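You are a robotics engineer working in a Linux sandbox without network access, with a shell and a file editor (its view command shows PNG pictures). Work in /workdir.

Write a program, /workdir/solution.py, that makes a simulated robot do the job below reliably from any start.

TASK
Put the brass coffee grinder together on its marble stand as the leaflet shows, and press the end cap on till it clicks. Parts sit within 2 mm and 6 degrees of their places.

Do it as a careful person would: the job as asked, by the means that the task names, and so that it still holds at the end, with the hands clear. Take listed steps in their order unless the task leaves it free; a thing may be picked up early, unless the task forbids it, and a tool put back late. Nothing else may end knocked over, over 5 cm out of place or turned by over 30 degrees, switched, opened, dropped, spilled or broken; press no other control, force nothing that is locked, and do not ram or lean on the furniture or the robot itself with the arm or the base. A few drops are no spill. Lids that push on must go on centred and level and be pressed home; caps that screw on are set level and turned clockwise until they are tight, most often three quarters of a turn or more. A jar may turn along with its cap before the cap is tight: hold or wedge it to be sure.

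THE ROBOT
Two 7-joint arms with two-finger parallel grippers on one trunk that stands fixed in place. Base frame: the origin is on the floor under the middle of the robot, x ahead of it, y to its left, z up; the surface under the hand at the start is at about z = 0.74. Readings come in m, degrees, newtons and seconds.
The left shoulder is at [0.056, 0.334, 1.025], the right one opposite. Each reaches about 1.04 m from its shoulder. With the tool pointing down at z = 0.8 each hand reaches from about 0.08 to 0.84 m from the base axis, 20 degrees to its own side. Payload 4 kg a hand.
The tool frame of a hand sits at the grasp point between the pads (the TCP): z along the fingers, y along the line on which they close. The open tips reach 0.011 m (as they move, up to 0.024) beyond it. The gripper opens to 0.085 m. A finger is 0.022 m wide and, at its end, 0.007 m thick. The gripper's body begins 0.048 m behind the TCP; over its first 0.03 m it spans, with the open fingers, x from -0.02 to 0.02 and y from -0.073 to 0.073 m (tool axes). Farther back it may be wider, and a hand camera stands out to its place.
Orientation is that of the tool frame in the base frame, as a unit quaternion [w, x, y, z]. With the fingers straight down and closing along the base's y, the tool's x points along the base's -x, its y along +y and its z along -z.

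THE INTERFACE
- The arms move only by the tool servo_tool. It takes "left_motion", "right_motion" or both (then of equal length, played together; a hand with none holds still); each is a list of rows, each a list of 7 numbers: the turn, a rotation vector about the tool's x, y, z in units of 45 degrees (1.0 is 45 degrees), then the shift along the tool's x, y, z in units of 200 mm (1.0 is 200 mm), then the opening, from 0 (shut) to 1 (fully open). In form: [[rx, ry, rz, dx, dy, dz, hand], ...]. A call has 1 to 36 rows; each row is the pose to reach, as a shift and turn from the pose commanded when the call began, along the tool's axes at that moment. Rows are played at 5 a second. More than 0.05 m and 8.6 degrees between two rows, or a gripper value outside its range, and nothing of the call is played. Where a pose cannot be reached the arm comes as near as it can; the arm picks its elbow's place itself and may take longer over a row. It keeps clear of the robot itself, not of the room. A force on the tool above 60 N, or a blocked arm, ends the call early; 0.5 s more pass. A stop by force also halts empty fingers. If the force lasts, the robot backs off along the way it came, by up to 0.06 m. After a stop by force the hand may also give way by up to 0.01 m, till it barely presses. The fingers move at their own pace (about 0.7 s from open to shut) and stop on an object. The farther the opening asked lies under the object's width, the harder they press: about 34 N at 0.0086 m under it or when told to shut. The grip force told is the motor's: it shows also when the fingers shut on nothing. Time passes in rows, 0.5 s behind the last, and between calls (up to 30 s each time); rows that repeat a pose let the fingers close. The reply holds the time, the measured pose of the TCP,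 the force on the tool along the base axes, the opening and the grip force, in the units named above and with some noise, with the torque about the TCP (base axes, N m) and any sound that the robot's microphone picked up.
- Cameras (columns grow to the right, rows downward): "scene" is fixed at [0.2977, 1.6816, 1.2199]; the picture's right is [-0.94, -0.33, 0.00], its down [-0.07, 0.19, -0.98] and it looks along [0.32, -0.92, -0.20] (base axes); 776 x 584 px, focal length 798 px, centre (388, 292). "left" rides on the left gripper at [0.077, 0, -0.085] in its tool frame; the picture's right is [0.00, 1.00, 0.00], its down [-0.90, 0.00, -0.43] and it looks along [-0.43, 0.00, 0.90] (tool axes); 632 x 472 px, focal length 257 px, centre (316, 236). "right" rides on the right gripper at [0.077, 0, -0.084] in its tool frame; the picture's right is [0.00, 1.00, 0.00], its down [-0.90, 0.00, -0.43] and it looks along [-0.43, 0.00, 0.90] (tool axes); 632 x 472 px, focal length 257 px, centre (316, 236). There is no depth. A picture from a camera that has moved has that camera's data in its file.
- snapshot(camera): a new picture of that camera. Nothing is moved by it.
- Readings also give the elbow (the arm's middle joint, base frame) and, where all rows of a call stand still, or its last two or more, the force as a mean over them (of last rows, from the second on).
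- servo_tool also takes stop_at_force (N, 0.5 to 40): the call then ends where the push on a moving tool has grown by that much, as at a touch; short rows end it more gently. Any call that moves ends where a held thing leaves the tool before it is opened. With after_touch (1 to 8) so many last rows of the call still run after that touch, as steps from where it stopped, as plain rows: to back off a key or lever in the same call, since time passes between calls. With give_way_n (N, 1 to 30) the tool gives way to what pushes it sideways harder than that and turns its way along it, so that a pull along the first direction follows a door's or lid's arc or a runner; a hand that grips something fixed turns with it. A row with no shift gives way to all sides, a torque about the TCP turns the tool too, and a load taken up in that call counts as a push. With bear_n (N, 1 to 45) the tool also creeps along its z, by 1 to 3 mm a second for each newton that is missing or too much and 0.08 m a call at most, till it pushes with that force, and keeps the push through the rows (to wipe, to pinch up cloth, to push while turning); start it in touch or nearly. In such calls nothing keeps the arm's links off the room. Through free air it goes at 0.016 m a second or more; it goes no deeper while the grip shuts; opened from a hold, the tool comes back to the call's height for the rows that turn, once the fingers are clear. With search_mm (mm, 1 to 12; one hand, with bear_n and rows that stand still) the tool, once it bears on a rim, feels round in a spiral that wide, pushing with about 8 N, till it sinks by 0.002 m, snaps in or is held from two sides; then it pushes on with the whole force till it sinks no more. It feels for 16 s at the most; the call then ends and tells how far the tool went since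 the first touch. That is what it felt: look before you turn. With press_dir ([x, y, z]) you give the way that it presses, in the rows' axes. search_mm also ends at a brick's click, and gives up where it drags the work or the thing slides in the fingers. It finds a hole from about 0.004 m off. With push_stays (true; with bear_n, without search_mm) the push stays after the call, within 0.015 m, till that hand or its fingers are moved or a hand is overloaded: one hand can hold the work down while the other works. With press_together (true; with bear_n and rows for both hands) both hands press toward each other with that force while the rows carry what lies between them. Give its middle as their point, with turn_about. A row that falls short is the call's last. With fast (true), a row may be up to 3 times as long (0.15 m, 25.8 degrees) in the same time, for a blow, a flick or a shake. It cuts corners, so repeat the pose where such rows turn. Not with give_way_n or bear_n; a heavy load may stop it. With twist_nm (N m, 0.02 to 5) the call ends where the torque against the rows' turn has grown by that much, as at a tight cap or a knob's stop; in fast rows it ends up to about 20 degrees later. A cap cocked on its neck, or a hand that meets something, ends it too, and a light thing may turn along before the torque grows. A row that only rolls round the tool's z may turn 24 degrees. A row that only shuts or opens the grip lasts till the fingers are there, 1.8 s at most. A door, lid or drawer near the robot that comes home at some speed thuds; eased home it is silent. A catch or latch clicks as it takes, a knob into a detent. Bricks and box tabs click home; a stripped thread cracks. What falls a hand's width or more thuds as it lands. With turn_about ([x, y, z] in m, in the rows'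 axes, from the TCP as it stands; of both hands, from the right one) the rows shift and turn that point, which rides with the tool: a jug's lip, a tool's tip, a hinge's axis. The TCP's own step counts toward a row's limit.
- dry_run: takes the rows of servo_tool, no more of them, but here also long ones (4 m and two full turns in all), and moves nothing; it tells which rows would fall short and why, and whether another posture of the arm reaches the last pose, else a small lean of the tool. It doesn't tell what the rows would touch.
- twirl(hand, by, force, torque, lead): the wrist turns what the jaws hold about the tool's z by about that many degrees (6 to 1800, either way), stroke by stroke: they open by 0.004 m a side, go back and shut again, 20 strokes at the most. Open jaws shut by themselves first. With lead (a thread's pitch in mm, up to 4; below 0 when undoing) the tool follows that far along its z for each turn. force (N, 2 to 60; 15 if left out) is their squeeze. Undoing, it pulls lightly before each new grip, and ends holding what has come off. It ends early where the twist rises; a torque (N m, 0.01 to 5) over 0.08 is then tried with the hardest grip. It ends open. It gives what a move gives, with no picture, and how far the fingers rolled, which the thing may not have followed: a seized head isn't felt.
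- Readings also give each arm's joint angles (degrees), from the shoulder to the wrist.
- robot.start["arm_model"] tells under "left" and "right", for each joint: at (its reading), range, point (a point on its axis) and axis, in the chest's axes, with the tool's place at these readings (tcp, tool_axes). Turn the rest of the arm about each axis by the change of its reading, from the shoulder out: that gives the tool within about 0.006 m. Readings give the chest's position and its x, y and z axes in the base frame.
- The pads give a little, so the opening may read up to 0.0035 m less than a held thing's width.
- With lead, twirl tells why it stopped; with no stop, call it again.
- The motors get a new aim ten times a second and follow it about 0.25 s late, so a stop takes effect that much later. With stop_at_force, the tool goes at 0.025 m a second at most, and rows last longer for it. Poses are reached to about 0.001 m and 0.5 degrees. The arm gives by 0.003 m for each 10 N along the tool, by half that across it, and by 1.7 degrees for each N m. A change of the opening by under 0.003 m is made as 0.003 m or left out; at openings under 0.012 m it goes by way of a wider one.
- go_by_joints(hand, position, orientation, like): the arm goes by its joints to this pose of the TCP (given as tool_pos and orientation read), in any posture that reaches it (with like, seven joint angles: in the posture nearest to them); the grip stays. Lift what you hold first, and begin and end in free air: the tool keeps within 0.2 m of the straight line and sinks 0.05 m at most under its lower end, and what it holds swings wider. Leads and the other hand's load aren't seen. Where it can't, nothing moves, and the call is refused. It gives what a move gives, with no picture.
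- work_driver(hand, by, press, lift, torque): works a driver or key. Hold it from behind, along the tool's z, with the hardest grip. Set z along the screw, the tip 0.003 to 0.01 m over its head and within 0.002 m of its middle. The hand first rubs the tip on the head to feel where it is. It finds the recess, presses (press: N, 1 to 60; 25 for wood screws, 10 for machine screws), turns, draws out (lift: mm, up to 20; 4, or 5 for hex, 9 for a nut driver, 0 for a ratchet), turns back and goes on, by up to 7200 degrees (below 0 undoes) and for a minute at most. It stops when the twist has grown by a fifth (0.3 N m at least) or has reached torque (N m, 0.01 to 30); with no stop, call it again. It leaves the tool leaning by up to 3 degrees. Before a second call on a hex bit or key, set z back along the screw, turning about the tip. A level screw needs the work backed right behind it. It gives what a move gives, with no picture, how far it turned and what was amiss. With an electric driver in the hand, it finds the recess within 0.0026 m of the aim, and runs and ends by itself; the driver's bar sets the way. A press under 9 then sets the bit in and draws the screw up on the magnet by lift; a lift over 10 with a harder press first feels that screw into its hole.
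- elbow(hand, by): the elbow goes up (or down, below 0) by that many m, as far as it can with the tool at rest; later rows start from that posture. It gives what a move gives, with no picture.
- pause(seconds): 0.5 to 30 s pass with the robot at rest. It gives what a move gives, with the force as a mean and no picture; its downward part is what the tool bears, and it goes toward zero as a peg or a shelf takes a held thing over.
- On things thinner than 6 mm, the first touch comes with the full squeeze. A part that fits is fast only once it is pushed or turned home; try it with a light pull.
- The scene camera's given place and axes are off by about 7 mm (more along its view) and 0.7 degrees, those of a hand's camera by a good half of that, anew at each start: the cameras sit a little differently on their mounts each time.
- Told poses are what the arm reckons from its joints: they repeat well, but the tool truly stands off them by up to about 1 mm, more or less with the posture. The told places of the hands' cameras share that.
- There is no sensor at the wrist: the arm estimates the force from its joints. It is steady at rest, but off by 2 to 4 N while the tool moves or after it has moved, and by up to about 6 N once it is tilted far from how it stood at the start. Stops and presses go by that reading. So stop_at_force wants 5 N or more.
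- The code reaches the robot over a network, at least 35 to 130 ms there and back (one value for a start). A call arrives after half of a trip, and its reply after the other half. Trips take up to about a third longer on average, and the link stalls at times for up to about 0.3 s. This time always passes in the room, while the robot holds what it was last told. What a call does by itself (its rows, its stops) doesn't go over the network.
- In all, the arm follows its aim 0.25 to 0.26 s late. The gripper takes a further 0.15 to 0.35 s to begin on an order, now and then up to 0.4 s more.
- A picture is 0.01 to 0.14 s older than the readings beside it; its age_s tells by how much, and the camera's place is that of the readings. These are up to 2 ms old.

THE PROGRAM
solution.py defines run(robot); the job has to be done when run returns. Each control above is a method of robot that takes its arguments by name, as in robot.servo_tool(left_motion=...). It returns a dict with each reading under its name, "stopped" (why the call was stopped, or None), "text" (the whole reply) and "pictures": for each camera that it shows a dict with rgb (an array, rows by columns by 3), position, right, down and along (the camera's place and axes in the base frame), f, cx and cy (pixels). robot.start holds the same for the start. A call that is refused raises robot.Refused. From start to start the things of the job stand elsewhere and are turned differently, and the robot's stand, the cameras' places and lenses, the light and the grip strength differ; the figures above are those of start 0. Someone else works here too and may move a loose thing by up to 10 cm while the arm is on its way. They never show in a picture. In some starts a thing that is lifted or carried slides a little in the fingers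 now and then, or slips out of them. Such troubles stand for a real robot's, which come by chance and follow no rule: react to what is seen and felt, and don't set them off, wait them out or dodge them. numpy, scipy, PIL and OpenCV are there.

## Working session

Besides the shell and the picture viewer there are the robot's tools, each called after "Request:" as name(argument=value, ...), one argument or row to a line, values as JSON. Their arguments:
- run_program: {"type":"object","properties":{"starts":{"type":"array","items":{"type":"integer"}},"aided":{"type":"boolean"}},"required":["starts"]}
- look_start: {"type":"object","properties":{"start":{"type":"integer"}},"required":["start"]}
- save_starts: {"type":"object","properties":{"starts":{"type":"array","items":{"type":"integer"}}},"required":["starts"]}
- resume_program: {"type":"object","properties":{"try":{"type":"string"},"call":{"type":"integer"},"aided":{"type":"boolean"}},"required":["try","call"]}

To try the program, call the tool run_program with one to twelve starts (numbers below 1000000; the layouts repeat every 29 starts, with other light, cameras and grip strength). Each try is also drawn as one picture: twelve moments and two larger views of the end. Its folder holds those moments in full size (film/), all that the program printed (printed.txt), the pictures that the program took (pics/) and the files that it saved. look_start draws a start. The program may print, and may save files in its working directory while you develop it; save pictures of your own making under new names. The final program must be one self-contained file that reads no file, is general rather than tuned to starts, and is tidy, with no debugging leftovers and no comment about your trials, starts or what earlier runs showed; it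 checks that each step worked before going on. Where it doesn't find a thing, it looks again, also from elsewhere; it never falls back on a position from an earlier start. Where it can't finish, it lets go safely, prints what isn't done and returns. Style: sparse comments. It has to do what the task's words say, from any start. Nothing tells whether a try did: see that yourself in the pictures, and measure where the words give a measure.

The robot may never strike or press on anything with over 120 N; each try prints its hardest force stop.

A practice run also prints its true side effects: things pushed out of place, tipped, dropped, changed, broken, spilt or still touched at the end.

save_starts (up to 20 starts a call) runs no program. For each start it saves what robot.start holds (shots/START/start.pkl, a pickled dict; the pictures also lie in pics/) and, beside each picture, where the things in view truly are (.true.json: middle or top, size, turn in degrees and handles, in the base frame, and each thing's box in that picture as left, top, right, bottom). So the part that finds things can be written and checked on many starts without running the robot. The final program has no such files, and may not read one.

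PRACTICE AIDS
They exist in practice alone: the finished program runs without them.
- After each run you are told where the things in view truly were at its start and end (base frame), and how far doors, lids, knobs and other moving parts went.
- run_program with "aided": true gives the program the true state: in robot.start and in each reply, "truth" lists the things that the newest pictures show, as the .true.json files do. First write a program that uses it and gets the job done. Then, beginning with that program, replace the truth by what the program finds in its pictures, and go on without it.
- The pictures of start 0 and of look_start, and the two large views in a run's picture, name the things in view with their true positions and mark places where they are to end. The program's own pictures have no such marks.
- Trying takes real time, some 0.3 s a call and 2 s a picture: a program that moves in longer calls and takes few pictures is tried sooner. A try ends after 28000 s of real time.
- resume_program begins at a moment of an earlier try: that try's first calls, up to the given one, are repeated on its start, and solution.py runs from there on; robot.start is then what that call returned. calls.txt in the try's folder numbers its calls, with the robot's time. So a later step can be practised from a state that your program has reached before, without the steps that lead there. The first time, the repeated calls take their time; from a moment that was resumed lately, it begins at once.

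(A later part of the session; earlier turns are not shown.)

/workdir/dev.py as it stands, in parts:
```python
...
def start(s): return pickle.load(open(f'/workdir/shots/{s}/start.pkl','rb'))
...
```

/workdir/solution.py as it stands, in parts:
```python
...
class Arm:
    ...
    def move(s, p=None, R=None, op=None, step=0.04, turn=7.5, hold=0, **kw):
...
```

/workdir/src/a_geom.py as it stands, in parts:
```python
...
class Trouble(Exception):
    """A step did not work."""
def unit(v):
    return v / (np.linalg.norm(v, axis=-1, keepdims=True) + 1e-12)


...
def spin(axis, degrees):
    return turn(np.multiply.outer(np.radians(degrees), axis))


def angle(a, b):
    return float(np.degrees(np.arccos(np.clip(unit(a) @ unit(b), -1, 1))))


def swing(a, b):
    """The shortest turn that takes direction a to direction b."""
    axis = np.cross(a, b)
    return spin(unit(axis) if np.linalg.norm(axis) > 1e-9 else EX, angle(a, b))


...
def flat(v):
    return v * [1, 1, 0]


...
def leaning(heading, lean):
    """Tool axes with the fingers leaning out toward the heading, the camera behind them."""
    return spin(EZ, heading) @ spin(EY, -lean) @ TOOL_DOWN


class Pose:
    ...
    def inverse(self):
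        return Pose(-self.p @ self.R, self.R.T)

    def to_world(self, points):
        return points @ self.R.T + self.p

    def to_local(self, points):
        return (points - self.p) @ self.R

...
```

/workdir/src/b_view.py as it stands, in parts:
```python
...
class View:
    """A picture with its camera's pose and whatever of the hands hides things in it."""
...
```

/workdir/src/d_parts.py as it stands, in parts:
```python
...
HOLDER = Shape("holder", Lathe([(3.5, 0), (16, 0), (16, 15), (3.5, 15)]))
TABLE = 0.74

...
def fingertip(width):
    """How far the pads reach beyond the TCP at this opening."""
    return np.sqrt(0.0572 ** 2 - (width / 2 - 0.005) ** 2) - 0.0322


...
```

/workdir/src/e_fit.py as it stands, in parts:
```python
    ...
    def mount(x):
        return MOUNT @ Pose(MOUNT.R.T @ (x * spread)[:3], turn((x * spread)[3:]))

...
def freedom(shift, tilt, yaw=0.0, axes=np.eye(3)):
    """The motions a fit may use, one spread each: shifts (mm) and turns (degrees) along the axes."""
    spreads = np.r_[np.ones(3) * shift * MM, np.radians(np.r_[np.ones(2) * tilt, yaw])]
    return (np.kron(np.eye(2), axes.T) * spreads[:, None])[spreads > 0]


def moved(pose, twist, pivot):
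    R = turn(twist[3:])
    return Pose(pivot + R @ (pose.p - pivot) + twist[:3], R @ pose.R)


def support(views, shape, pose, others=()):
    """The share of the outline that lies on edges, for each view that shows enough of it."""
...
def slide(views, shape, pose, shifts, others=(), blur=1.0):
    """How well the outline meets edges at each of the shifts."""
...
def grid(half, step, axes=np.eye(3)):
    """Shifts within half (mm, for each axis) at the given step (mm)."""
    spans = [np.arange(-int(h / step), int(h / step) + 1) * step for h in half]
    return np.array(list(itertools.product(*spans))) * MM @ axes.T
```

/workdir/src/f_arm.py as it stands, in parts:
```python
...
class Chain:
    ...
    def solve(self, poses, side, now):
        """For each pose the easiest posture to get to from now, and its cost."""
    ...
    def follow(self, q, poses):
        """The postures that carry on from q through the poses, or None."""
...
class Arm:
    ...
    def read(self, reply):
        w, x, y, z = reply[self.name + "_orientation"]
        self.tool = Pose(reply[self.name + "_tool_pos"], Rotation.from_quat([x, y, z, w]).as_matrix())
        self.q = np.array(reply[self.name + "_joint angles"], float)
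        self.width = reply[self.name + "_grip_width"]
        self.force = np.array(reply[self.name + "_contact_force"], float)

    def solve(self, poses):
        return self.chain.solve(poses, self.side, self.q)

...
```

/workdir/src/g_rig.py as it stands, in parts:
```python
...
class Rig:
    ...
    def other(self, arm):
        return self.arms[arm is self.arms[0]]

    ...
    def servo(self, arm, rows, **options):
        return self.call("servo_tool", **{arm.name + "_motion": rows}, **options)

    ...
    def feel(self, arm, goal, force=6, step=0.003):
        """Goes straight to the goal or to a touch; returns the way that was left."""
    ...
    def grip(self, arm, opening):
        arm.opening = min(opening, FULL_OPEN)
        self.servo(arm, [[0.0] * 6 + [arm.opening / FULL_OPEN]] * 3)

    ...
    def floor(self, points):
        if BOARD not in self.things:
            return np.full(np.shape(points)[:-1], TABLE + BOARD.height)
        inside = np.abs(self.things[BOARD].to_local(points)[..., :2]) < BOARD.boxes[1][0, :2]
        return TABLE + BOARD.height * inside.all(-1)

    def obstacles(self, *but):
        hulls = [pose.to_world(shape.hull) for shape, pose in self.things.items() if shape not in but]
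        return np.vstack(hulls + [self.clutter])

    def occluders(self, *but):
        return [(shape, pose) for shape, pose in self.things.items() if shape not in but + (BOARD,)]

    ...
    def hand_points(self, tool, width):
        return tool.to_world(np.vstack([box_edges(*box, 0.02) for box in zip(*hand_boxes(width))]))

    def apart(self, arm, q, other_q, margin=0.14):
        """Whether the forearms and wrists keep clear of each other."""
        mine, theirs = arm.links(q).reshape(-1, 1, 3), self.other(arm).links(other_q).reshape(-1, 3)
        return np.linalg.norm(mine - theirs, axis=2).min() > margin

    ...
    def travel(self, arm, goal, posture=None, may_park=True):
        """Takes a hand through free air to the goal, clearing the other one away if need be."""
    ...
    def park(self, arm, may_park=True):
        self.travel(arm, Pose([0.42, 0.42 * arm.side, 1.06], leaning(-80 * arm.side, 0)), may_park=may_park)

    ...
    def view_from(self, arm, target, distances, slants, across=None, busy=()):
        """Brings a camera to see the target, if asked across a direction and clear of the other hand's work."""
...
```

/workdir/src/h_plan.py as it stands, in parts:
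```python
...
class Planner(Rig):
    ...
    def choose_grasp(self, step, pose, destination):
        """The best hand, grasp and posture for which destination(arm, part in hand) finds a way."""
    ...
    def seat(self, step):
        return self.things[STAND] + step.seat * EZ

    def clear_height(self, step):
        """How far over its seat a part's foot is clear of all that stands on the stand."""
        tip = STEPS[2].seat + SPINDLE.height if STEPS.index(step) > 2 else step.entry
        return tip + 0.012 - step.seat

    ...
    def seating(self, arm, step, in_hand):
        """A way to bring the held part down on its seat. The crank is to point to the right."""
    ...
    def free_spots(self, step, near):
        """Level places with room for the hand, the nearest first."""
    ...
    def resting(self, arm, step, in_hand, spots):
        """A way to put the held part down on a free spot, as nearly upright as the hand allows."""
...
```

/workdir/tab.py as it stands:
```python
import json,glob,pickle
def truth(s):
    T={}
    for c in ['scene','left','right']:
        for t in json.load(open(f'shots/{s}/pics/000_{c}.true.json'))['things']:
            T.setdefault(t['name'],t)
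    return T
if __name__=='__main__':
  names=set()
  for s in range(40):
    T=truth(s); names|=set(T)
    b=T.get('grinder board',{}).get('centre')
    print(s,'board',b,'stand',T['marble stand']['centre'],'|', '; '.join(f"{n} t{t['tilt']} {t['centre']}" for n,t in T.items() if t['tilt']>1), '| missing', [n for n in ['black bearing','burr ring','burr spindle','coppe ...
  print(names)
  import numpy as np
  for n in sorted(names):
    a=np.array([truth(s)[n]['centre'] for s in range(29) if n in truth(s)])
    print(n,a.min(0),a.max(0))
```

```bash
cd /workdir; sed -i '/^FULL_OPEN = 0.085/d' src/d_parts.py; sed -i 's/^TABLE = 0.74/TABLE = 0.74\nFULL_OPEN = 0.085/' src/d_parts.py; python t9.py 1 15 25
```

```text
start 1 [ 0.54 -0.19  0.75]
cup             0.2s left  lean 30 tip [ 5.2  3.  24.5] pick hd -95 q [ -9.  46. -25.  88. -17.  47. -83.] place hd -90 q [  25.   58.  -25.   70.   -5.   36. -121.] cost 0.2
black bearing   0.2s right lean 0 tip [0.  0.  4.5] pick hd 111 q [-11.  64. -25.  39.  23.  79. -74.] place hd 90 q [   1.   41.  -25.   92.   21.   52. -124.] cost 0.2
spindle         0.4s right lean 60 tip [-13.5  -3.6  72. ] pick hd 105 q [-19.  81. -25.  25. -29. 103. -66.] place hd 105 q [-26.  57. -25.  80. -34.  76. -50.] cost 0.6
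burr ring       0.4s left  lean 45 tip [-5.7 -5.7 10. ] pick hd -80 q [-22.  67. -25.  56. -25.  63. -76.] place hd -105 q [ 18.  61. -25.  66. -30.  48. -84.] cost 0.3
barrel          0.2s left  lean 60 tip [ 3.4 12.6 38.1] pick hd -92 q [ -9.  58. -25. 106. -72.  41. -27.] place hd -120 q [ 16.  71. -25.  46. -38.  74. -73.] cost 0.4
copper bearing  0.2s left  lean 30 tip [ 0.  8. 10.] pick hd -64 q [  -2.   58.  -25.   65.   -5.   42. -121.] place hd -90 q [  26.   50.  -25.   64.   -5.   50. -126.] cost 0.2
lid             0.2s right lean 30 tip [-7.8  4.5  7. ] pick hd 103 q [-33.  49. -25.  86.  -9.  62. -58.] place hd 105 q [-16.  39. -25.  84. -15.  66. -73.] cost 0.4
red collar      0.1s right lean 30 tip [-5.7 -5.7  7. ] pick hd 117 q [ 27.  59. -25.  66. -10.  52. -97.] place hd 105 q [-16.  38. -25.  82. -16.  70. -74.] cost 0.4
crank           0.6s left  lean 15 tip [8.  0.  4.5] pick hd -160 q [-15.  62. -25.  47.  17.  88. -23.] place hd -90 q [  35.   55.  -25.   38.   11.   78. -139.] cost 0.7
end cap         0.2s right lean 0 tip [-1.7 -1.   2.5] pick hd 66 q [   2.   64.  -25.   41.   23.   78. -132.] place hd 105 q [   1.   31.  -25.   80.   13.   72. -102.] cost 0.2
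start 15 [ 0.53 -0.05  0.75]
cup             0.2s right lean 30 tip [-6.  -0.  24.5] pick hd 102 q [  18.   55.  -25.   68.  -10.   49. -103.] place hd 90 q [ -2.  47. -25.  98. -21.  31. -87.] cost 0.3
black bearing   0.2s right lean 0 tip [0.  0.  4.5] pick hd 115 q [ -5.  65. -25.  39.  23.  80. -76.] place hd 120 q [  17.   46.  -25.   82.   21.   57. -107.] cost 0.2
spindle         0.4s right lean 60 tip [-13.5  -3.6  72. ] pick hd 105 q [-16.  78. -25.  31. -31.  96. -67.] place hd 105 q [-13.  55. -25.  86. -44.  64. -52.] cost 0.6
burr ring       0.5s left  lean 45 tip [ 0. -8. 10.] pick hd -85 q [-24.  68. -25.  54. -23.  69. -72.] place hd -120 q [  6.  60. -25.  68. -25.  65. -68.] cost 0.3
barrel          0.3s right lean 60 tip [-11.3  -6.5  38.1] pick hd 101 q [-43.  65. -25.  79. -23.  79. -42.] place hd 105 q [-13.  55. -25.  86. -44.  63. -51.] cost 0.5
copper bearing  0.2s left  lean 30 tip [ 0.  8. 10.] pick hd -83 q [-21.  66. -25.  45.  -8.  73. -85.] place hd -105 q [ 11.  44. -25.  75. -14.  57. -96.] cost 0.1
lid             0.2s right lean 30 tip [ 7.8 -4.5  7. ] pick hd 100 q [-21.  56. -25.  70.  -9.  65. -71.] place hd 90 q [ -1.  35. -25.  92. -20.  48. -96.] cost 0.2
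red collar      0.2s left  lean 30 tip [5.7 5.7 7. ] pick hd -96 q [-38.  54. -25.  74.  -7.  69. -60.] place hd -105 q [ 11.  42. -25.  73. -14.  61. -98.] cost 0.1
crank           0.4s left  lean 30 tip [8. 0. 7.] pick hd 84 q [  8.  70. -25.  36.  53.  87.  69.] place hd -90 q [  11.   37.  -25.   81.  -15.   50. -111.] cost 0.1
end cap         0.2s right lean 0 tip [0.5 1.9 2.5] pick hd 62 q [   2.   63.  -25.   42.   23.   78. -137.] place hd 105 q [  17.   37.  -25.   70.   15.   76. -116.] cost 0.2
start 25 [ 0.68 -0.02  0.75]
cup             0.3s left  lean 30 tip [ 4.2 -4.2 24.5] pick hd -63 q [-26.  62. -25.  51.  -8.  62. -98.] place hd -75 q [   7.   60.  -25.   67.   -6.   39. -118.] cost 0.2
black bearing   0.2s right lean 30 tip [-8. -0. 10.] pick hd 70 q [-22.  62. -25.  55.  -9.  60. -96.] place hd 75 q [   3.   56.  -25.   69.   -8.   42. -115.] cost 0.2
spindle         0.3s right lean 60 tip [-14.  -0.  72.] pick hd 90 q [-20.  72. -25.  47. -36.  78. -68.] place hd 90 q [ -8.  63. -25.  64. -45.  60. -68.] cost 0.4
burr ring       0.3s left  lean 45 tip [-5.7 -5.7 10. ] pick hd -69 q [-18.  65. -25.  62. -29.  48. -84.] place hd -90 q [  1.  63. -25.  61. -28.  52. -85.] cost 0.3
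copper bearing  0.2s left  lean 30 tip [ 6.9 -4.  10. ] pick hd -46 q [ -19.   55.  -25.   71.   -6.   38. -122.] place hd -75 q [   8.   52.  -25.   60.   -6.   53. -123.] cost 0.3
lid             0.2s right lean 30 tip [-4.5 -7.8  7. ] pick hd 103 q [-33.  56. -25.  71.  -6.  72. -58.] place hd 75 q [   4.   49.  -25.   63.   -8.   54. -119.] cost 0.2
red collar      0.2s left  lean 30 tip [-5.7 -5.7  7. ] pick hd -91 q [ -9.  49. -25.  85. -16.  46. -86.] place hd -75 q [   8.   50.  -25.   57.   -6.   57. -125.] cost 0.3
crank           0.3s right lean 45 tip [0.  8.  9.5] pick hd 2 q [ 52.  57. -25.  87.  87.  58.  54.] place hd 0 q [ 23.  38. -25.  90.  76.  42.  87.] cost 2.0
end cap         0.3s right lean 30 tip [-6.9  4.   7.7] pick hd 67 q [ -14.   62.  -25.   54.   -7.   56. -106.] place hd 75 q [   4.   47.  -25.   59.   -8.   60. -121.] cost 0.2
```

```bash
cd /workdir; cat > src/j_job.py <<'E'
LOW_SLANTS = ((20, 35), (30, 25), (20, 50), (35, 10))


def fuse(values, views, points):
    """The level vector that best fits what each view shows of it; a view is surest across its line of sight."""
    total, weight = np.zeros(2), np.zeros((2, 2))
    for value, view, point in zip(values, views, points):
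        sight = (point - view.camera.p)[:2]
        W = (np.eye(2) - 0.97 * np.outer(unit(sight), unit(sight))) / (sight @ sight) ** 2
        total, weight = total + W @ value[:2], weight + W
    return np.r_[np.linalg.solve(weight, total), np.mean([value[2] for value in values])]


class Job(Finder):
    def __init__(self, robot):
        super().__init__(robot)
        self.placed = [STAND]

    def watch_seat(self, arm, step, in_hand, seated, postures):
        """Has the other hand's camera look across the seat, if there is room for it."""
        tool, lift = seated @ in_hand.inverse(), self.clear_height(step)
        busy = [(tool + lift * EZ, step.width, postures[0]), (tool, step.wide, postures[2]),
                (tool + -BACK_OFF * tool.axis, step.wide, postures[3])]
        target = self.things[STAND].p + step.entry * EZ
        across = unit(flat(target - tool.to_world(arm.mount.p)))
        helper = self.other(arm)
        sight = target - helper.tool.to_world(helper.mount.p)
        points = np.vstack([self.hand_points(tool, width) for tool, width, _ in busy])
        if (np.linalg.norm(sight) < 0.29 and abs(unit(flat(sight)) @ across) < 0.7 and helper.width > 0.07
                and angle(sight, (helper.tool @ helper.mount).axis) < 22 and -0.6 < unit(sight)[2] < -0.1
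                and self.gap(helper.tool, helper.width, points) > 0.015 and self.apart(helper, helper.q, postures)):
            return True
        return self.view_from(helper, target, (0.19, 0.23, 0.28), LOW_SLANTS, across, busy)

    def take(self, step, arm, grasp, pose):
        tool = pose @ grasp
        self.move(arm, tool + -0.022 * tool.axis)
        left = self.feel(arm, tool, force=8, step=0.005)
        if left < 3 * MM:
            self.grip(arm, 0)
        if left >= 3 * MM or abs(arm.width - step.width + MM) > 3.5 * MM:
            self.grip(arm, step.wide)
            self.move(arm, arm.tool + -BACK_OFF * arm.tool.axis)
            raise Trouble(f"the fingers did not close on the {step.part.name}")
        in_hand = arm.tool.inverse() @ pose
        in_hand.p[1] = 0
        arm.held, arm.in_hand = step, in_hand
        del self.things[step.part]
        self.move(arm, arm.tool + 0.04 * EZ, step=0.015)
        self.measure_hold(arm)

    def hold_freedom(self, arm):
        axes = arm.tool.R
        return np.vstack([freedom([3, 0.6, 3], 0, 0, axes), freedom(0, [1, 5], 1, axes)])

    def fit_held(self, arm, view, expected, reach=4):
        """The held part's pose; it can have slid, or turned about the line the fingers close on."""
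        part, free = arm.held.part, self.hold_freedom(arm)
        others, pivot = self.occluders(), arm.in_hand.to_local(EZ * 0.015)
        shifts, best, most = grid((reach, 0, reach), 0.7, arm.tool.R), expected, -np.inf
        for degrees in (0, -4, 4, -9, 9, -16, 16)[:3 if reach < 5 else None]:
            turned = moved(expected, np.r_[0, 0, 0, np.radians(degrees) * arm.tool.R[:, 1]], expected.to_world(pivot))
            scores = slide([view], part, turned, shifts, others) * (1 - 0.004 * abs(degrees))
            scores *= 1 - 0.08 * (shifts ** 2).sum(1) / (reach * MM) ** 2
            if scores.max() > most:
                best, most = turned + shifts[scores.argmax()], scores.max()
        pose = fit([view], part, best, free, others, (3, 2, 1.5), pivot)
        return pose, sum(support([view], part, pose, others))

    def measure_hold(self, arm):
        pose, score = self.fit_held(arm, self.look(arm), arm.tool @ arm.in_hand, reach=8)
        if score > 0.25:
            arm.in_hand = arm.tool.inverse() @ pose

    def fit_guide(self, view, shape, others):
        pose, shifts = self.things[shape], grid((5, 5, 2), 0.8)
        scores = slide([view], shape, pose, shifts, others) * (1 - 0.15 * (shifts ** 2 @ [1, 1, 4]) / 0.005 ** 2 / 2)
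        slender = shape is SPINDLE
        free = freedom([2, 2, 1], 0.6 * slender, 8 * slender)
        pose = fit([view], shape, pose + shifts[scores.argmax()], free, others, (3, 2, 1.5))
        return pose, sum(support([view], shape, pose, others))

    def compare(self, arm, step, watchers):
        """Sees where the seat is and, from that, where the held part is. Returns the seat."""
        expected = arm.tool @ arm.in_hand
        depth = step.entry - (self.things[step.guide].p - self.things[STAND].p)[2]
        views, guides, gaps, axes = [], [], [], []
        for watcher in watchers:
            view = self.look(watcher)
            guide, guide_score = self.fit_guide(view, step.guide, self.occluders(step.guide) + [(step.part, expected)])
            guide = guide.to_world(depth * EZ)
            shift = guide - guides[0] if guides else 0
            held, held_score = self.fit_held(arm, view, expected + shift)
            self.note('compare', view, guide, held, guide_score, held_score)
            if min(guide_score, held_score) > 0.2:
                views, guides = views + [view], guides + [guide]
                gaps, axes = gaps + [held.p - guide], axes + [held.axis]
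        if not views:
            raise Trouble(f"the seat of the {step.part.name} is not to be seen")
        guide, axis = fuse(guides, views, guides), unit(fuse(axes, views, guides))
        guide[2] = self.things[STAND].p[2] + step.entry
        held = Pose(guide + fuse(gaps, views, guides), swing(expected.axis, axis) @ expected.R)
        arm.in_hand = arm.tool.inverse() @ held
        return guide + (step.seat - step.entry) * EZ

    def align(self, arm, step, seated, watchers):
        """Hovers just over the seat's mouth until part and seat are in line; returns the seated pose."""
        hover = (step.entry - step.seat + 0.007) * EZ
        for _ in range(4):
            seated = Pose(self.compare(arm, step, watchers), seated.R)
            held = arm.tool @ arm.in_hand
            miss = np.linalg.norm(flat(held.p - seated.p))
            self.note('align', (held.p - seated.p - hover) * 1000, held.tilt)
            if miss < 0.35 * MM and held.tilt < 1:
                break
            self.move(arm, (seated + hover) @ arm.in_hand.inverse())
        return seated

    def let_go(self, arm, pose):
        step, arm.held = arm.held, None
        self.things[step.part] = pose
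        self.grip(arm, step.width + 0.014)
        self.move(arm, arm.tool + -BACK_OFF * arm.tool.axis, step=0.02)

    def insert(self, arm, step):
        way = self.seating(arm, step, arm.in_hand)
        if way is None:
            return self.put_down(arm)
        _, seated, postures = way
        seated = seated + -step.drop * EZ
        watchers = [arm] + [self.other(arm)] * self.watch_seat(arm, step, arm.in_hand, seated, postures)

        def tool_at(height):
            return (seated + height * EZ) @ arm.in_hand.inverse()

        clear, hover = self.clear_height(step), step.entry - step.seat + 0.007
        self.travel(arm, tool_at(clear + 0.012), postures[0])
        self.measure_hold(arm)
        self.move(arm, tool_at(clear + 0.005))
        for attempt in range(4):
            if self.feel(arm, tool_at(hover), step=0.005) < 2.5 * MM:
                seated = self.align(arm, step, seated, watchers)
                if step.part is CAP:
                    return self.press(arm, step, seated)
                left = self.feel(arm, tool_at(step.drop), step=0.002)
                self.note('left', left * 1000, arm.force)
                if left < 1.8 * MM:
                    self.let_go(arm, seated)
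                    self.placed.append(step.part)
                    return
            height = (arm.tool @ arm.in_hand).p[2] - seated.p[2]
            self.move(arm, arm.tool + (max(hover, height + 0.007) - height) * EZ, step=0.01)
            self.measure_hold(arm)
        self.move(arm, arm.tool + (clear + 0.012 - (arm.tool @ arm.in_hand).p[2] + seated.p[2]) * EZ, step=0.01)
        raise Trouble(f"the {step.part.name} does not go down on its seat")

    def press(self, arm, step, seated):
        goal = (seated + -0.006 * EZ) @ arm.in_hand.inverse()
        left = self.feel(arm, goal, step=0.002)
        self.note('cap touch', left, arm.force)
        for force in (15, 30, 45):
            reply = self.servo(arm, [[0.0] * 7] * 10, bear_n=force, press_dir=(-arm.tool.R[2]).tolist())
            self.note(reply['text'])
            if 'click' in reply['text']:
                break
        self.let_go(arm, seated)
        self.placed.append(step.part)

    def put_down(self, arm):
        step = arm.held
        way = self.resting(arm, step, arm.in_hand, self.free_spots(step, arm.tool.p)[:60:6])
        if way is None:
            raise Trouble(f"there is no place to put the {step.part.name} down")
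        _, pose, postures = way
        self.travel(arm, (pose + 0.04 * EZ) @ arm.in_hand.inverse(), postures[0])
        self.measure_hold(arm)
        self.feel(arm, pose @ arm.in_hand.inverse())
        self.let_go(arm, arm.tool @ arm.in_hand)

    def fetch(self, step):
        """Picks the part up; returns the hand, and whether its grip will do for the seat."""
        for _ in range(5):
            pose = self.locate(step.part)
            plan = self.choose_grasp(step, pose, self.seating)
            direct = plan is not None
            if not direct:
                spots = self.free_spots(step, pose.p)[:24:8]
                plan = self.choose_grasp(step, pose, lambda *hold: self.resting(*hold, spots))
            if plan is None:
                raise Trouble(f"the {step.part.name} cannot be gripped where it lies")
            arm, grasp, near, posture = plan
            self.note('plan', step.part.name, arm.name, direct, angle(grasp.axis, -EZ), posture)
            arm.opening = step.wide
            self.travel(arm, near, posture)
            seen = self.confirm(step.part, arm)
            if seen is not None and np.linalg.norm(seen.p - pose.p) < 0.008 and angle(seen.axis, pose.axis) < 8:
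                self.take(step, arm, grasp, seen)
                return arm, direct
        raise Trouble(f"the {step.part.name} is never where it was last seen")

    def fit_part(self, step):
        for _ in range(8):
            try:
                arm = next((a for a in self.arms if a.held), None)
                arm, direct = (arm, False) if arm else self.fetch(step)
                if direct:
                    self.insert(arm, step)
                else:
                    self.put_down(arm)
            except Trouble as trouble:
                print("Trying again:", trouble)
            if step.part in self.placed:
                return
        raise Trouble(f"the {step.part.name} could not be fitted")

    def level_stand(self):
        """Draws a stand that rests on the board's edge wholly onto the board, or off it, by its recess."""
        for _ in range(4):
            stand, board = self.locate(STAND), self.things[BOARD]
            local = board.to_local(stand.p)
            inside = BOARD.boxes[1][0, :2] - np.abs(local[:2])
            k = inside.argmin()
            inward, depth = -np.sign(local[k]) * board.R[:, k], inside[k]
            if stand.tilt < 2 and not -STAND.radius + MM < depth < 0.012:
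                self.things[STAND] = Pose([*stand.p[:2], self.floor(stand.p)])
                return
            ends = [stand.p + (goal - depth) * inward for goal in (0.017, -STAND.radius - 0.003)]
            points = self.obstacles(STAND, BOARD)[:, :2]
            costs = [np.linalg.norm(end - stand.p) + (np.linalg.norm(points - end[:2], axis=1).min() < 0.066) for end in ends]
            self.drag_stand(stand, ends[int(np.argmin(costs))])
        raise Trouble("the stand does not stand level")

    def drag_stand(self, stand, end):
        way, tip = unit(flat(end - stand.p)), fingertip(0)
        first = stand.to_world(0.021 * EZ)
        last = np.r_[end[:2], self.floor(end) + (0.021 if self.floor(end) > TABLE else 0.025)] + 0.0105 * way
        points, options = self.obstacles(STAND), []
        for arm in self.arms:
            tools = [Pose(first - tip * R[:, 2], R) for R in (leaning(h, lean) for lean in (0, 10) for h in HEADINGS)]
            postures, costs = arm.solve([tool + 0.06 * EZ for tool in tools])
            options += [(c, arm, t, q) for c, t, q in zip(costs, tools, postures) if np.isfinite(c)]
        for _, arm, tool, posture in sorted(options, key=lambda option: option[0]):
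            path = [tool + 0.06 * EZ, tool, tool + (last - first)]
            if all(self.gap(pose, 0, points) > 0.006 for pose in path) and arm.chain.follow(posture, path):
                arm.opening = 0.03
                self.travel(arm, path[0], posture)
                seen = self.confirm(STAND, arm)
                if seen is None or np.linalg.norm(seen.p - stand.p) > 0.008:
                    return
                self.grip(arm, 0)
                if self.feel(arm, tool + (seen.p - stand.p), step=0.005) < 3 * MM:
                    self.feel(arm, path[2], force=25)
                    self.move(arm, arm.tool + -0.006 * way)
                    self.things[STAND] = Pose(np.r_[end[:2], self.floor(end)])
                self.move(arm, arm.tool + 0.07 * EZ)
                self.grip(arm, FULL_OPEN)
                self.confirm(STAND, arm)
                return
        raise Trouble("the stand's recess is out of reach")

    def work(self):
        self.survey()
        self.level_stand()
        for step in STEPS:
            self.fit_part(step)
        for arm in self.arms:
            self.park(arm)


def run(robot):
    Job(robot).work()
E
cat > src/i_find.py <<'E'
class Finder(Planner):
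    def calibrate(self):
        for arm in self.arms:
            arm.mount, _ = calibrate([View(self.robot.start["pictures"][arm.name], MOUNT)])

    def note(self, *a):
        pass
E
cat > aid.py <<'E'
import pickle as _pickle, time as _time, traceback as _tb
np.set_printoptions(precision=2, suppress=True, linewidth=200)
_NAMES = dict(zip(['marble stand','grinder cup','black bearing','burr spindle','burr ring','grinder barrel','copper bearing','domed lid','red collar','grinder crank','end cap'], ORDER))
class Logged(Job):
    def __init__(self, robot):
        self.truth = {}; self.clock = 0; self.log = []; self.tag = ''; self.ncall = 0
        outer = self
        class R:
            Refused = robot.Refused; start = robot.start
            def __getattr__(s, name):
                def f(**k):
                    r = getattr(robot, name)(**k); outer.ncall += 1
                    outer.clock = r.get('clock', outer.clock); outer.seen(r)
                    if r.get('stopped') or any('reach' in key for key in r) or 'sound' in r['text'] or 'heard' in r['text']:
                        outer.note('  reply', name, r.get('stopped'), [(key, r[key]) for key in r if not key.startswith(('left_','right_','chest','pictures','truth','text','clock','stopped'))])
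                    return r
                return f
        super().__init__(R()); self.seen(robot.start)
    def seen(self, r):
        t = r.get('truth') or []
        self.fresh = {x['name']: x for x in (t if isinstance(t, list) else t['things'])}
        self.truth.update(self.fresh)
    def note(self, *a):
        if a[0] == 'compare':
            _, view, guide, held, gs, hs = a
            a = ('  cmp', 'guide', guide*1000, 'held-guide', (held.p-guide)*1000, 'axis', np.degrees(held.axis[:2]), 'scores %.2f %.2f' % (gs, hs))
        print(f'[{self.ncall} {self.clock:.0f}s]', *a, flush=True)
    def look(self, arm):
        v = super().look(arm)
        import traceback
        self.log.append(dict(n=self.ncall, tag=[f.name for f in traceback.extract_stack()[-4:-1]], arm=arm.name, png=cv2.imencode('.png', v.rgb)[1], f=v.f,
            cam=(v.camera.p, v.camera.R), hands=[(t.p, t.R, w) for t, w in v.hands], truth=dict(self.fresh),
            things={s.name: (p.p, p.R) for s, p in self.things.items()}, placed=[s.name for s in self.placed],
            held=[(a.name, a.held.part.name, a.in_hand.p, a.in_hand.R) for a in self.arms if a.held]))
        return v
    def let_go(self, arm, pose):
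        name = arm.held.part.name
        super().let_go(arm, pose)
        if self.truth:
            self.look(arm)
            key = [k for k, s in _NAMES.items() if s.name == name][0]
            self.note('released', name, 'expected', pose.p*1000, 'truth', self.fresh.get(key), 'stand', self.truth['marble stand']['centre'])
    def fit_part(self, step):
        self.note('=====', step.part.name)
        super().fit_part(step)
class Aided(Logged):
    def tpose(self, shape):
        t = self.truth[[k for k, s in _NAMES.items() if s is shape][0]]
        c = np.array(t['centre']); R = spin(EZ, t['yaw'] if shape in (CRANK, SPINDLE) else 0)
        if t['tilt'] > 1:
            R = spin(EY, -t['tilt']) @ R
            return Pose(c - R @ shape.middle, R)
        c[2] = t['foot_top_z'][0]
        return Pose(c - R @ [0.032 * (shape is CRANK), 0, 0], R)
    def survey(self):
        self.calibrate()
        for s in ORDER: self.things[s] = self.tpose(s)
        sp = self.things[SPINDLE].p
        self.things[BOARD] = Pose([sp[0]+0.015, sp[1]+0.16, TABLE]); self.things[HOLDER] = Pose([sp[0], sp[1], 0.752])
    def locate(self, shape):
        if shape not in self.things:
            for a in self.arms: self.look(a)
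            self.robot.snapshot(camera='scene')
            self.things[shape] = self.tpose(shape)
        return self.things[shape]
    def confirm(self, shape, arm):
        self.look(arm); self.things[shape] = self.tpose(shape)
        return self.things[shape]
def run(robot):
    job = (Aided if AIDED else Logged)(robot)
    try: job.work()
    except Exception: _tb.print_exc(); print(_tb.format_exc())
    _pickle.dump(job.log, open('log.pkl', 'wb'))
    print('cpu', _time.process_time())
E
cat > build.sh <<'E'
#!/bin/bash
# build.sh [final|log|aided]
cd /workdir
python - "$1" <<'P'
import glob,sys
s='\n\n'.join(open(f).read().strip('\n')+'\n' for f in sorted(glob.glob('src/[a-z]_*.py')))
if sys.argv[1]!='final': s+=f"\n\nAIDED = {sys.argv[1]=='aided'}\n"+open('aid.py').read()
open('solution.py','w').write(s); compile(s,'solution.py','exec'); print(s.count('\n'),'lines')
P
E
chmod +x build.sh; ./build.sh aided
```

```text
1343 lines
```

Request:
run_program(
  starts=[20],
  aided=true,
)

```text
start 20: the program ran to its end; ended at 228 s after 141 calls; force stops 1, the hardest at 69 N; side effects: none; picture: runs/009_start20/film.png
truly, at the start (base frame, m): marble stand middle [0.572, -0.058, 0.767], turned -64.0 degrees; grinder cup middle [0.532, 0.252, 0.777], turned 127.0 degrees; black bearing middle [0.755, -0.22, 0.76], turned 103.0 degrees; burr spindle middle [0.67, -0.235, 0.827], turned -90.0 degrees; burr ring middle [0.638, 0.163, 0.764], turned 125.0 degrees; grinder barrel middle [0.525, -0.244, 0.783], turned -23.0 degrees; copper bearing middle [0.744, 0.104, 0.76], turned 50.0 degrees; domed lid middle [0.538, -0.378, 0.762], turned -66.0 degrees; red collar middle [0.553, 0.186, 0.756], turned -107.0 degrees; grinder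 crank middle [0.496, 0.163, 0.754], turned 61.0 degrees; end cap middle [0.713, -0.415, 0.761], turned -81.0 degrees; grinder board middle [0.685, -0.075, 0.753], turned -90.0 degrees
truly, at the end (base frame, m): marble stand middle [0.589, -0.028, 0.767], turned -62.0 degrees; grinder cup middle [0.59, -0.028, 0.789], turned 100.0 degrees; black bearing middle [0.589, -0.028, 0.816], turned 106.0 degrees; burr spindle middle [0.454, -0.068, 0.748], turned -97.0 degrees; burr ring middle [0.647, 0.195, 0.764], turned 127.0 degrees; grinder barrel middle [0.549, -0.215, 0.783], turned -20.0 degrees; copper bearing middle [0.755, 0.14, 0.76], turned 52.0 degrees; domed lid middle [0.567, -0.349, 0.762], turned -64.0 degrees; red collar middle [0.561, 0.215, 0.756], turned -105.0 degrees; grinder crank middle [0.496, 0.163, 0.754], turned 61.0 degrees; end cap middle [0.743, -0.38, 0.761], turned -78.0 degrees; grinder board middle [0.703, -0.04, 0.753], turned -88.0 degrees
truly, parts that move: brown mailer left lid wing turns from 90 (shut) to 0 (open) degrees: 0 at the start, 0 to 0 on the way, 0 at the end
ce on the tool passed its limit at 69 N (the readings are from after the stop); the commanded pose is now the measured one
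[122 202s] plan spindle left True 89.99999999999999 [ 28.16  43.33 -25.    89.6   24.93  46.02 -62.66]
[128 218s] plan spindle right True 75.00000000003071 [ 32.94  36.05 -25.   111.47  55.8   44.01 -96.68]
[131 224s]   reply servo_tool None [('right hand out of reach, approached as far as the arm can', 'row 4 (row 4: the arm would meet the other arm; short by 0.01 m and 0.0 degrees)'), ("right joints allow a turn about the tool's z of", [0.0, 0.0]), ('stops so far', '1, the hardest at 69 N')]
[133 225s]   reply servo_tool None [('right hand out of reach, approached as far as the arm can', 'row 1 (row 1: the arm would meet the other arm; short by 0.026 m and 0.0 degrees)'), ("right joints allow a turn about the tool's z of", [0.0, 0.0]), ('stops so far', '1, the hardest at 69 N')]
[134 226s]   reply servo_tool None [('right hand out of reach, approached as far as the arm can', 'row 1 (row 1: the arm would meet the other arm; short by 0.005 m and 0.0 degrees)'), ("right joints allow a turn about the tool's z of", [0.0, 0.0]), ('stops so far', '1, the hardest at 69 N')]
[136 228s]   reply servo_tool None [('right hand out of reach, approached as far as the arm can', 'row 1 (row 1: the arm would meet the other arm; short by 0.022 m and 0.0 degrees)'), ("right joints allow a turn about the tool's z of", [0.0, 0.0]), ('stops so far', '1, the hardest at 69 N')]
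Trying again: the fingers did not close on the spindle
Traceback (most recent call last):
  File "solution.py", line 1340, in run
    try: job.work()
         ~~~~~~~~^^
  File "solution.py", line 1260, in work
    self.fit_part(step)
    ~~~~~~~~~~~~~^^^^^^
  File "solution.py", line 1314, in fit_part
    super().fit_part(step)
    ~~~~~~~~~~~~~~~~^^^^^^
  File "solution.py", line 1209, in fit_part
    raise Trouble(f"the {step.part.name} could not be fitted")
<run_path>.Trouble: the spindle could not be fitted
Traceback (most recent call last):
  File "solution.py", line 1340, in run
    try: job.work()
         ~~~~~~~~^^
  File "solution.py", line 1260, in work
    self.fit_part(step)
    ~~~~~~~~~~~~~^^^^^^
  File "solution.py", line 1314, in fit_part
    super().fit_part(step)
    ~~~~~~~~~~~~~~~~^^^^^^
  File "solution.py", line 1209, in fit_part
    raise Trouble(f"the {step.part.name} could not be fitted")
<run_path>.Trouble: the spindle could not be fitted

cpu 12.355961967
```

```bash
cd /workdir; cut -c1-330 runs/009_start20/printed.txt | head -60
```

```text
[0 0s] ===== cup
[0 0s] plan cup right True 30.000000000198483 [ 44.89  51.86 -25.    75.59  56.04  39.75 113.81]
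[19 41s]   cmp guide [572.39 -58.12 782.43] held-guide [-1.43  0.2   6.56] axis [0.48 0.13] scores 0.62 0.50
[20 41s]   cmp guide [572.18 -60.24 782.91] held-guide [-4.34  0.22  8.15] axis [1.63 0.03] scores 0.65 0.56
[20 41s] align [-3.56  0.18  0.36] 1.3288714300940678
[22 43s]   cmp guide [572.5  -58.23 782.14] held-guide [0.44 0.17 6.69] axis [ 0.58 -0.29] scores 0.62 0.60
[23 43s]   cmp guide [572.19 -60.24 782.93] held-guide [-0.5   0.08  7.71] axis [-0.02 -0.27] scores 0.65 0.57
[23 43s] align [-0.24  0.15  0.2 ] 0.3325435505631931
[24 47s] left 0.868296818042492 [ 0.1 -0.4  0. ]
[27 50s] released cup expected [572.27 -58.24 766.5 ] truth {'name': 'grinder cup', 'centre': [0.572, -0.059, 0.789], 'size': [0.046, 0.046, 0.05], 'yaw': 98.0, 'tilt': 0, 'foot_top_z': [0.764, 0.814]} stand [0.572, -0.058, 0.767]
[27 50s] ===== black bearing
[27 50s] plan black bearing right True 30.000000000198483 [ 19.54  73.33 -25.    27.28  52.9   90.63  72.23]
[45 80s]   cmp guide [572.03 -58.89 814.42] held-guide [-0.54  3.36  9.12] axis [-0.28 -0.36] scores 0.56 0.40
[46 80s]   cmp guide [573.06 -59.04 814.46] held-guide [-0.62  3.96 10.44] axis [-0.27 -0.26] scores 0.55 0.37
[46 80s] align [-0.66  3.79  2.78] 0.4155675953285479
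[48 82s]   cmp guide [572.31 -58.85 814.24] held-guide [ 0.37 -0.1   6.62] axis [ 0.33 -0.47] scores 0.53 0.41
[49 82s]   cmp guide [572.97 -59.06 814.37] held-guide [0.38 0.02 7.47] axis [-0.06  0.84] scores 0.53 0.39
[49 82s] align [ 0.34 -0.02  0.05] 0.47092820920853434
[50 84s] left 0.4308439025141404 [-0.8  1.1  0.6]
[53 88s] released black bearing expected [572.38 -59.1  810.5 ] truth {'name': 'black bearing', 'centre': [0.572, -0.058, 0.816], 'size': [0.046, 0.046, 0.016], 'yaw': 103.0, 'tilt': 0, 'foot_top_z': [0.808, 0.824]} stand [0.572, -0.058, 0.767]
[53 88s] ===== spindle
[53 88s] plan spindle right True 60.00000000006615 [ 25.98  54.69 -25.    94.96  87.48  79.85  34.96]
[54 91s]   reply servo_tool None [('right hand out of reach, approached as far as the arm can', 'row 2 (row 2: the arm would meet the other arm; short by 0.018 m and 0.0 degrees)'), ("right joints allow a turn about the tool's z of", [10.0, -130.0])]
[61 103s]   reply servo_tool None [('right hand out of reach, approached as far as the arm can', 'row 1 (row 1: the arm would meet the other arm; short by 0.013 m and 0.0 degrees)'), ("right joints allow a turn about the tool's z of", [220.0, 0.0])]
[63 105s]   reply servo_tool None [('right hand out of reach, approached as far as the arm can', 'row 1 (row 1: the arm would meet the other arm; short by 0.04 m and 0.0 degrees)'), ("right joints allow a turn about the tool's z of", [220.0, 0.0])]
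[64 106s]   reply servo_tool None [('right hand out of reach, approached as far as the arm can', 'row 1 (row 1: the arm would meet the other arm; short by 0.025 m and 6.0 degrees)'), ("right joints allow a turn about the tool's z of", [220.0, 0.0])]
[65 106s]   reply servo_tool None [('right hand out of reach, approached as far as the arm can', 'row 1 (row 1: the arm would meet the other arm; short by 0.021 m and 7.0 degrees)'), ("right joints allow a turn about the tool's z of", [220.0, 0.0])]
Trying again: the left arm has no clear way
[66 108s]   reply servo_tool None [('right hand out of reach, approached as far as the arm can', 'row 1 (row 1: the arm would meet the other arm; short by 0.04 m and 0.0 degrees)'), ("right joints allow a turn about the tool's z of", [220.0, 0.0])]
[73 118s] released spindle expected [ 739.58 -119.67  752.24] truth {'name': 'burr spindle', 'centre': [0.739, -0.119, 0.826], 'size': [0.026, 0.026, 0.148], 'yaw': -89.0, 'tilt': 0, 'foot_top_z': [0.752, 0.901]} stand [0.589, -0.028, 0.767]
[73 118s] plan spindle left True 60.00000000006615 [ 46.13  68.29 -25.    57.53  92.56  71.71  64.5 ]
[74 121s]   reply servo_tool None [('left hand out of reach, approached as far as the arm can', 'row 6 (row 6: the arm would meet the other arm; short by 0.02 m and 0.0 degrees)'), ("left joints allow a turn about the tool's z of", [30.0, 0.0])]
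[75 122s]   reply servo_tool None [('left hand out of reach, approached as far as the arm can', 'row 1 (row 1: the arm would meet the other arm; short by 0.028 m and 2.0 degrees)'), ("left joints allow a turn about the tool's z of", [30.0, 0.0])]
[76 123s]   reply servo_tool None [('left hand out of reach, approached as far as the arm can', 'row 1 (row 1: the arm would meet the other arm; short by 0.034 m and 1.0 degrees)'), ("left joints allow a turn about the tool's z of", [30.0, 0.0])]
[78 124s]   reply servo_tool None [('left hand out of reach, approached as far as the arm can', 'row 1 (row 1: the arm would meet the other arm; short by 0.029 m and 1.0 degrees)'), ("left joints allow a turn about the tool's z of", [30.0, 0.0])]
[79 125s]   reply servo_tool None [('left hand out of reach, approached as far as the arm can', 'row 1 (row 1: the arm would meet the other arm; short by 0.012 m and 0.0 degrees)'), ("left joints allow a turn about the tool's z of", [30.0, 0.0])]
Trying again: the fingers did not close on the spindle
[81 127s] plan spindle right True 60.00000000006615 [ 34.07  65.9  -25.    63.98  84.82  84.74  53.05]
[98 169s]   cmp guide [567.62 -63.45 824.91] held-guide [4.19 5.61 8.16] axis [-0.33  0.08] scores 0.07 0.48
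[99 169s]   cmp guide [571.37 -56.45 824.82] held-guide [-0.33 -0.95  9.68] axis [-0.44  0.45] scores 0.10 0.60
Trying again: the seat of the spindle is not to be seen
[107 181s] released spindle expected [420.31  20.06 741.09] truth {'name': 'burr spindle', 'centre': [0.471, -0.048, 0.748], 'size': [0.026, 0.026, 0.148], 'yaw': 78.0, 'tilt': 95, 'foot_top_z': [0.728, 0.768]} stand [0.589, -0.028, 0.767]
[107 181s] plan spindle right True 60.00000000006615 [ 67.23  57.86 -25.    89.79  68.86  92.08  25.36]
[109 183s] plan spindle left True 89.99999999999999 [ 28.93  43.7  -25.    88.69  25.58  47.46 -63.57]
[115 192s]   reply servo_tool stopped in row 5 (left hand): the force on the tool changed by as much as was asked; the commanded pose now lies on the row's line, as far along as the tool got [("left joints allow a turn about the tool's z of", [270.0, -80.0])]
Trying again: the fingers did not close on the spindle
[118 196s] plan spindle left True 89.99999999999999 [ 28.93  43.7  -25.    88.69  25.58  47.46 -63.57]
[121 200s]   reply servo_tool stopped in row 12 (left hand): the force on the tool passed its limit at 69 N (the readings are from after the stop); the commanded pose is now the measured one [("left joints allow a turn about the tool's z of", [220.0, -270.0]), ('stops so far', '1, the hardest at 69 N')]
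Trying again: the left arm was stopped: stopped in row 12 (left hand): the force on the tool passed its limit at 69 N (the readings are from after the stop); the commanded pose is now the measured one
[122 202s] plan spindle left True 89.99999999999999 [ 28.16  43.33 -25.    89.6   24.93  46.02 -62.66]
[128 218s] plan spindle right True 75.00000000003071 [ 32.94  36.05 -25.   111.47  55.8   44.01 -96.68]
[131 224s]   reply servo_tool None [('right hand out of reach, approached as far as the arm can', 'row 4 (row 4: the arm would meet the other arm; short by 0.01 m and 0.0 degrees)'), ("right joints allow a turn about the tool's z of", [0.0, 0.0]), ('stops so far', '1, the hardest at 69 N')]
[133 225s]   reply servo_tool None [('right hand out of reach, approached as far as the arm can', 'row 1 (row 1: the arm would meet the other arm; short by 0.026 m and 0.0 degrees)'), ("right joints allow a turn about the tool's z of", [0.0, 0.0]), ('stops so far', '1, the hardest at 69 N')]
[134 226s]   reply servo_tool None [('right hand out of reach, approached as far as the arm can', 'row 1 (row 1: the arm would meet the other arm; short by 0.005 m and 0.0 degrees)'), ("right joints allow a turn about the tool's z of", [0.0, 0.0]), ('stops so far', '1, the hardest at 69 N')]
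[136 228s]   reply servo_tool None [('right hand out of reach, approached as far as the arm can', 'row 1 (row 1: the arm would meet the other arm; short by 0.022 m and 0.0 degrees)'), ("right joints allow a turn about the tool's z of", [0.0, 0.0]), ('stops so far', '1, the hardest at 69 N')]
Trying again: the fingers did not close on the spindle
Traceback (most recent call last):
  File "solution.py", line 1340, in run
    try: job.work()
         ~~~~~~~~^^
```

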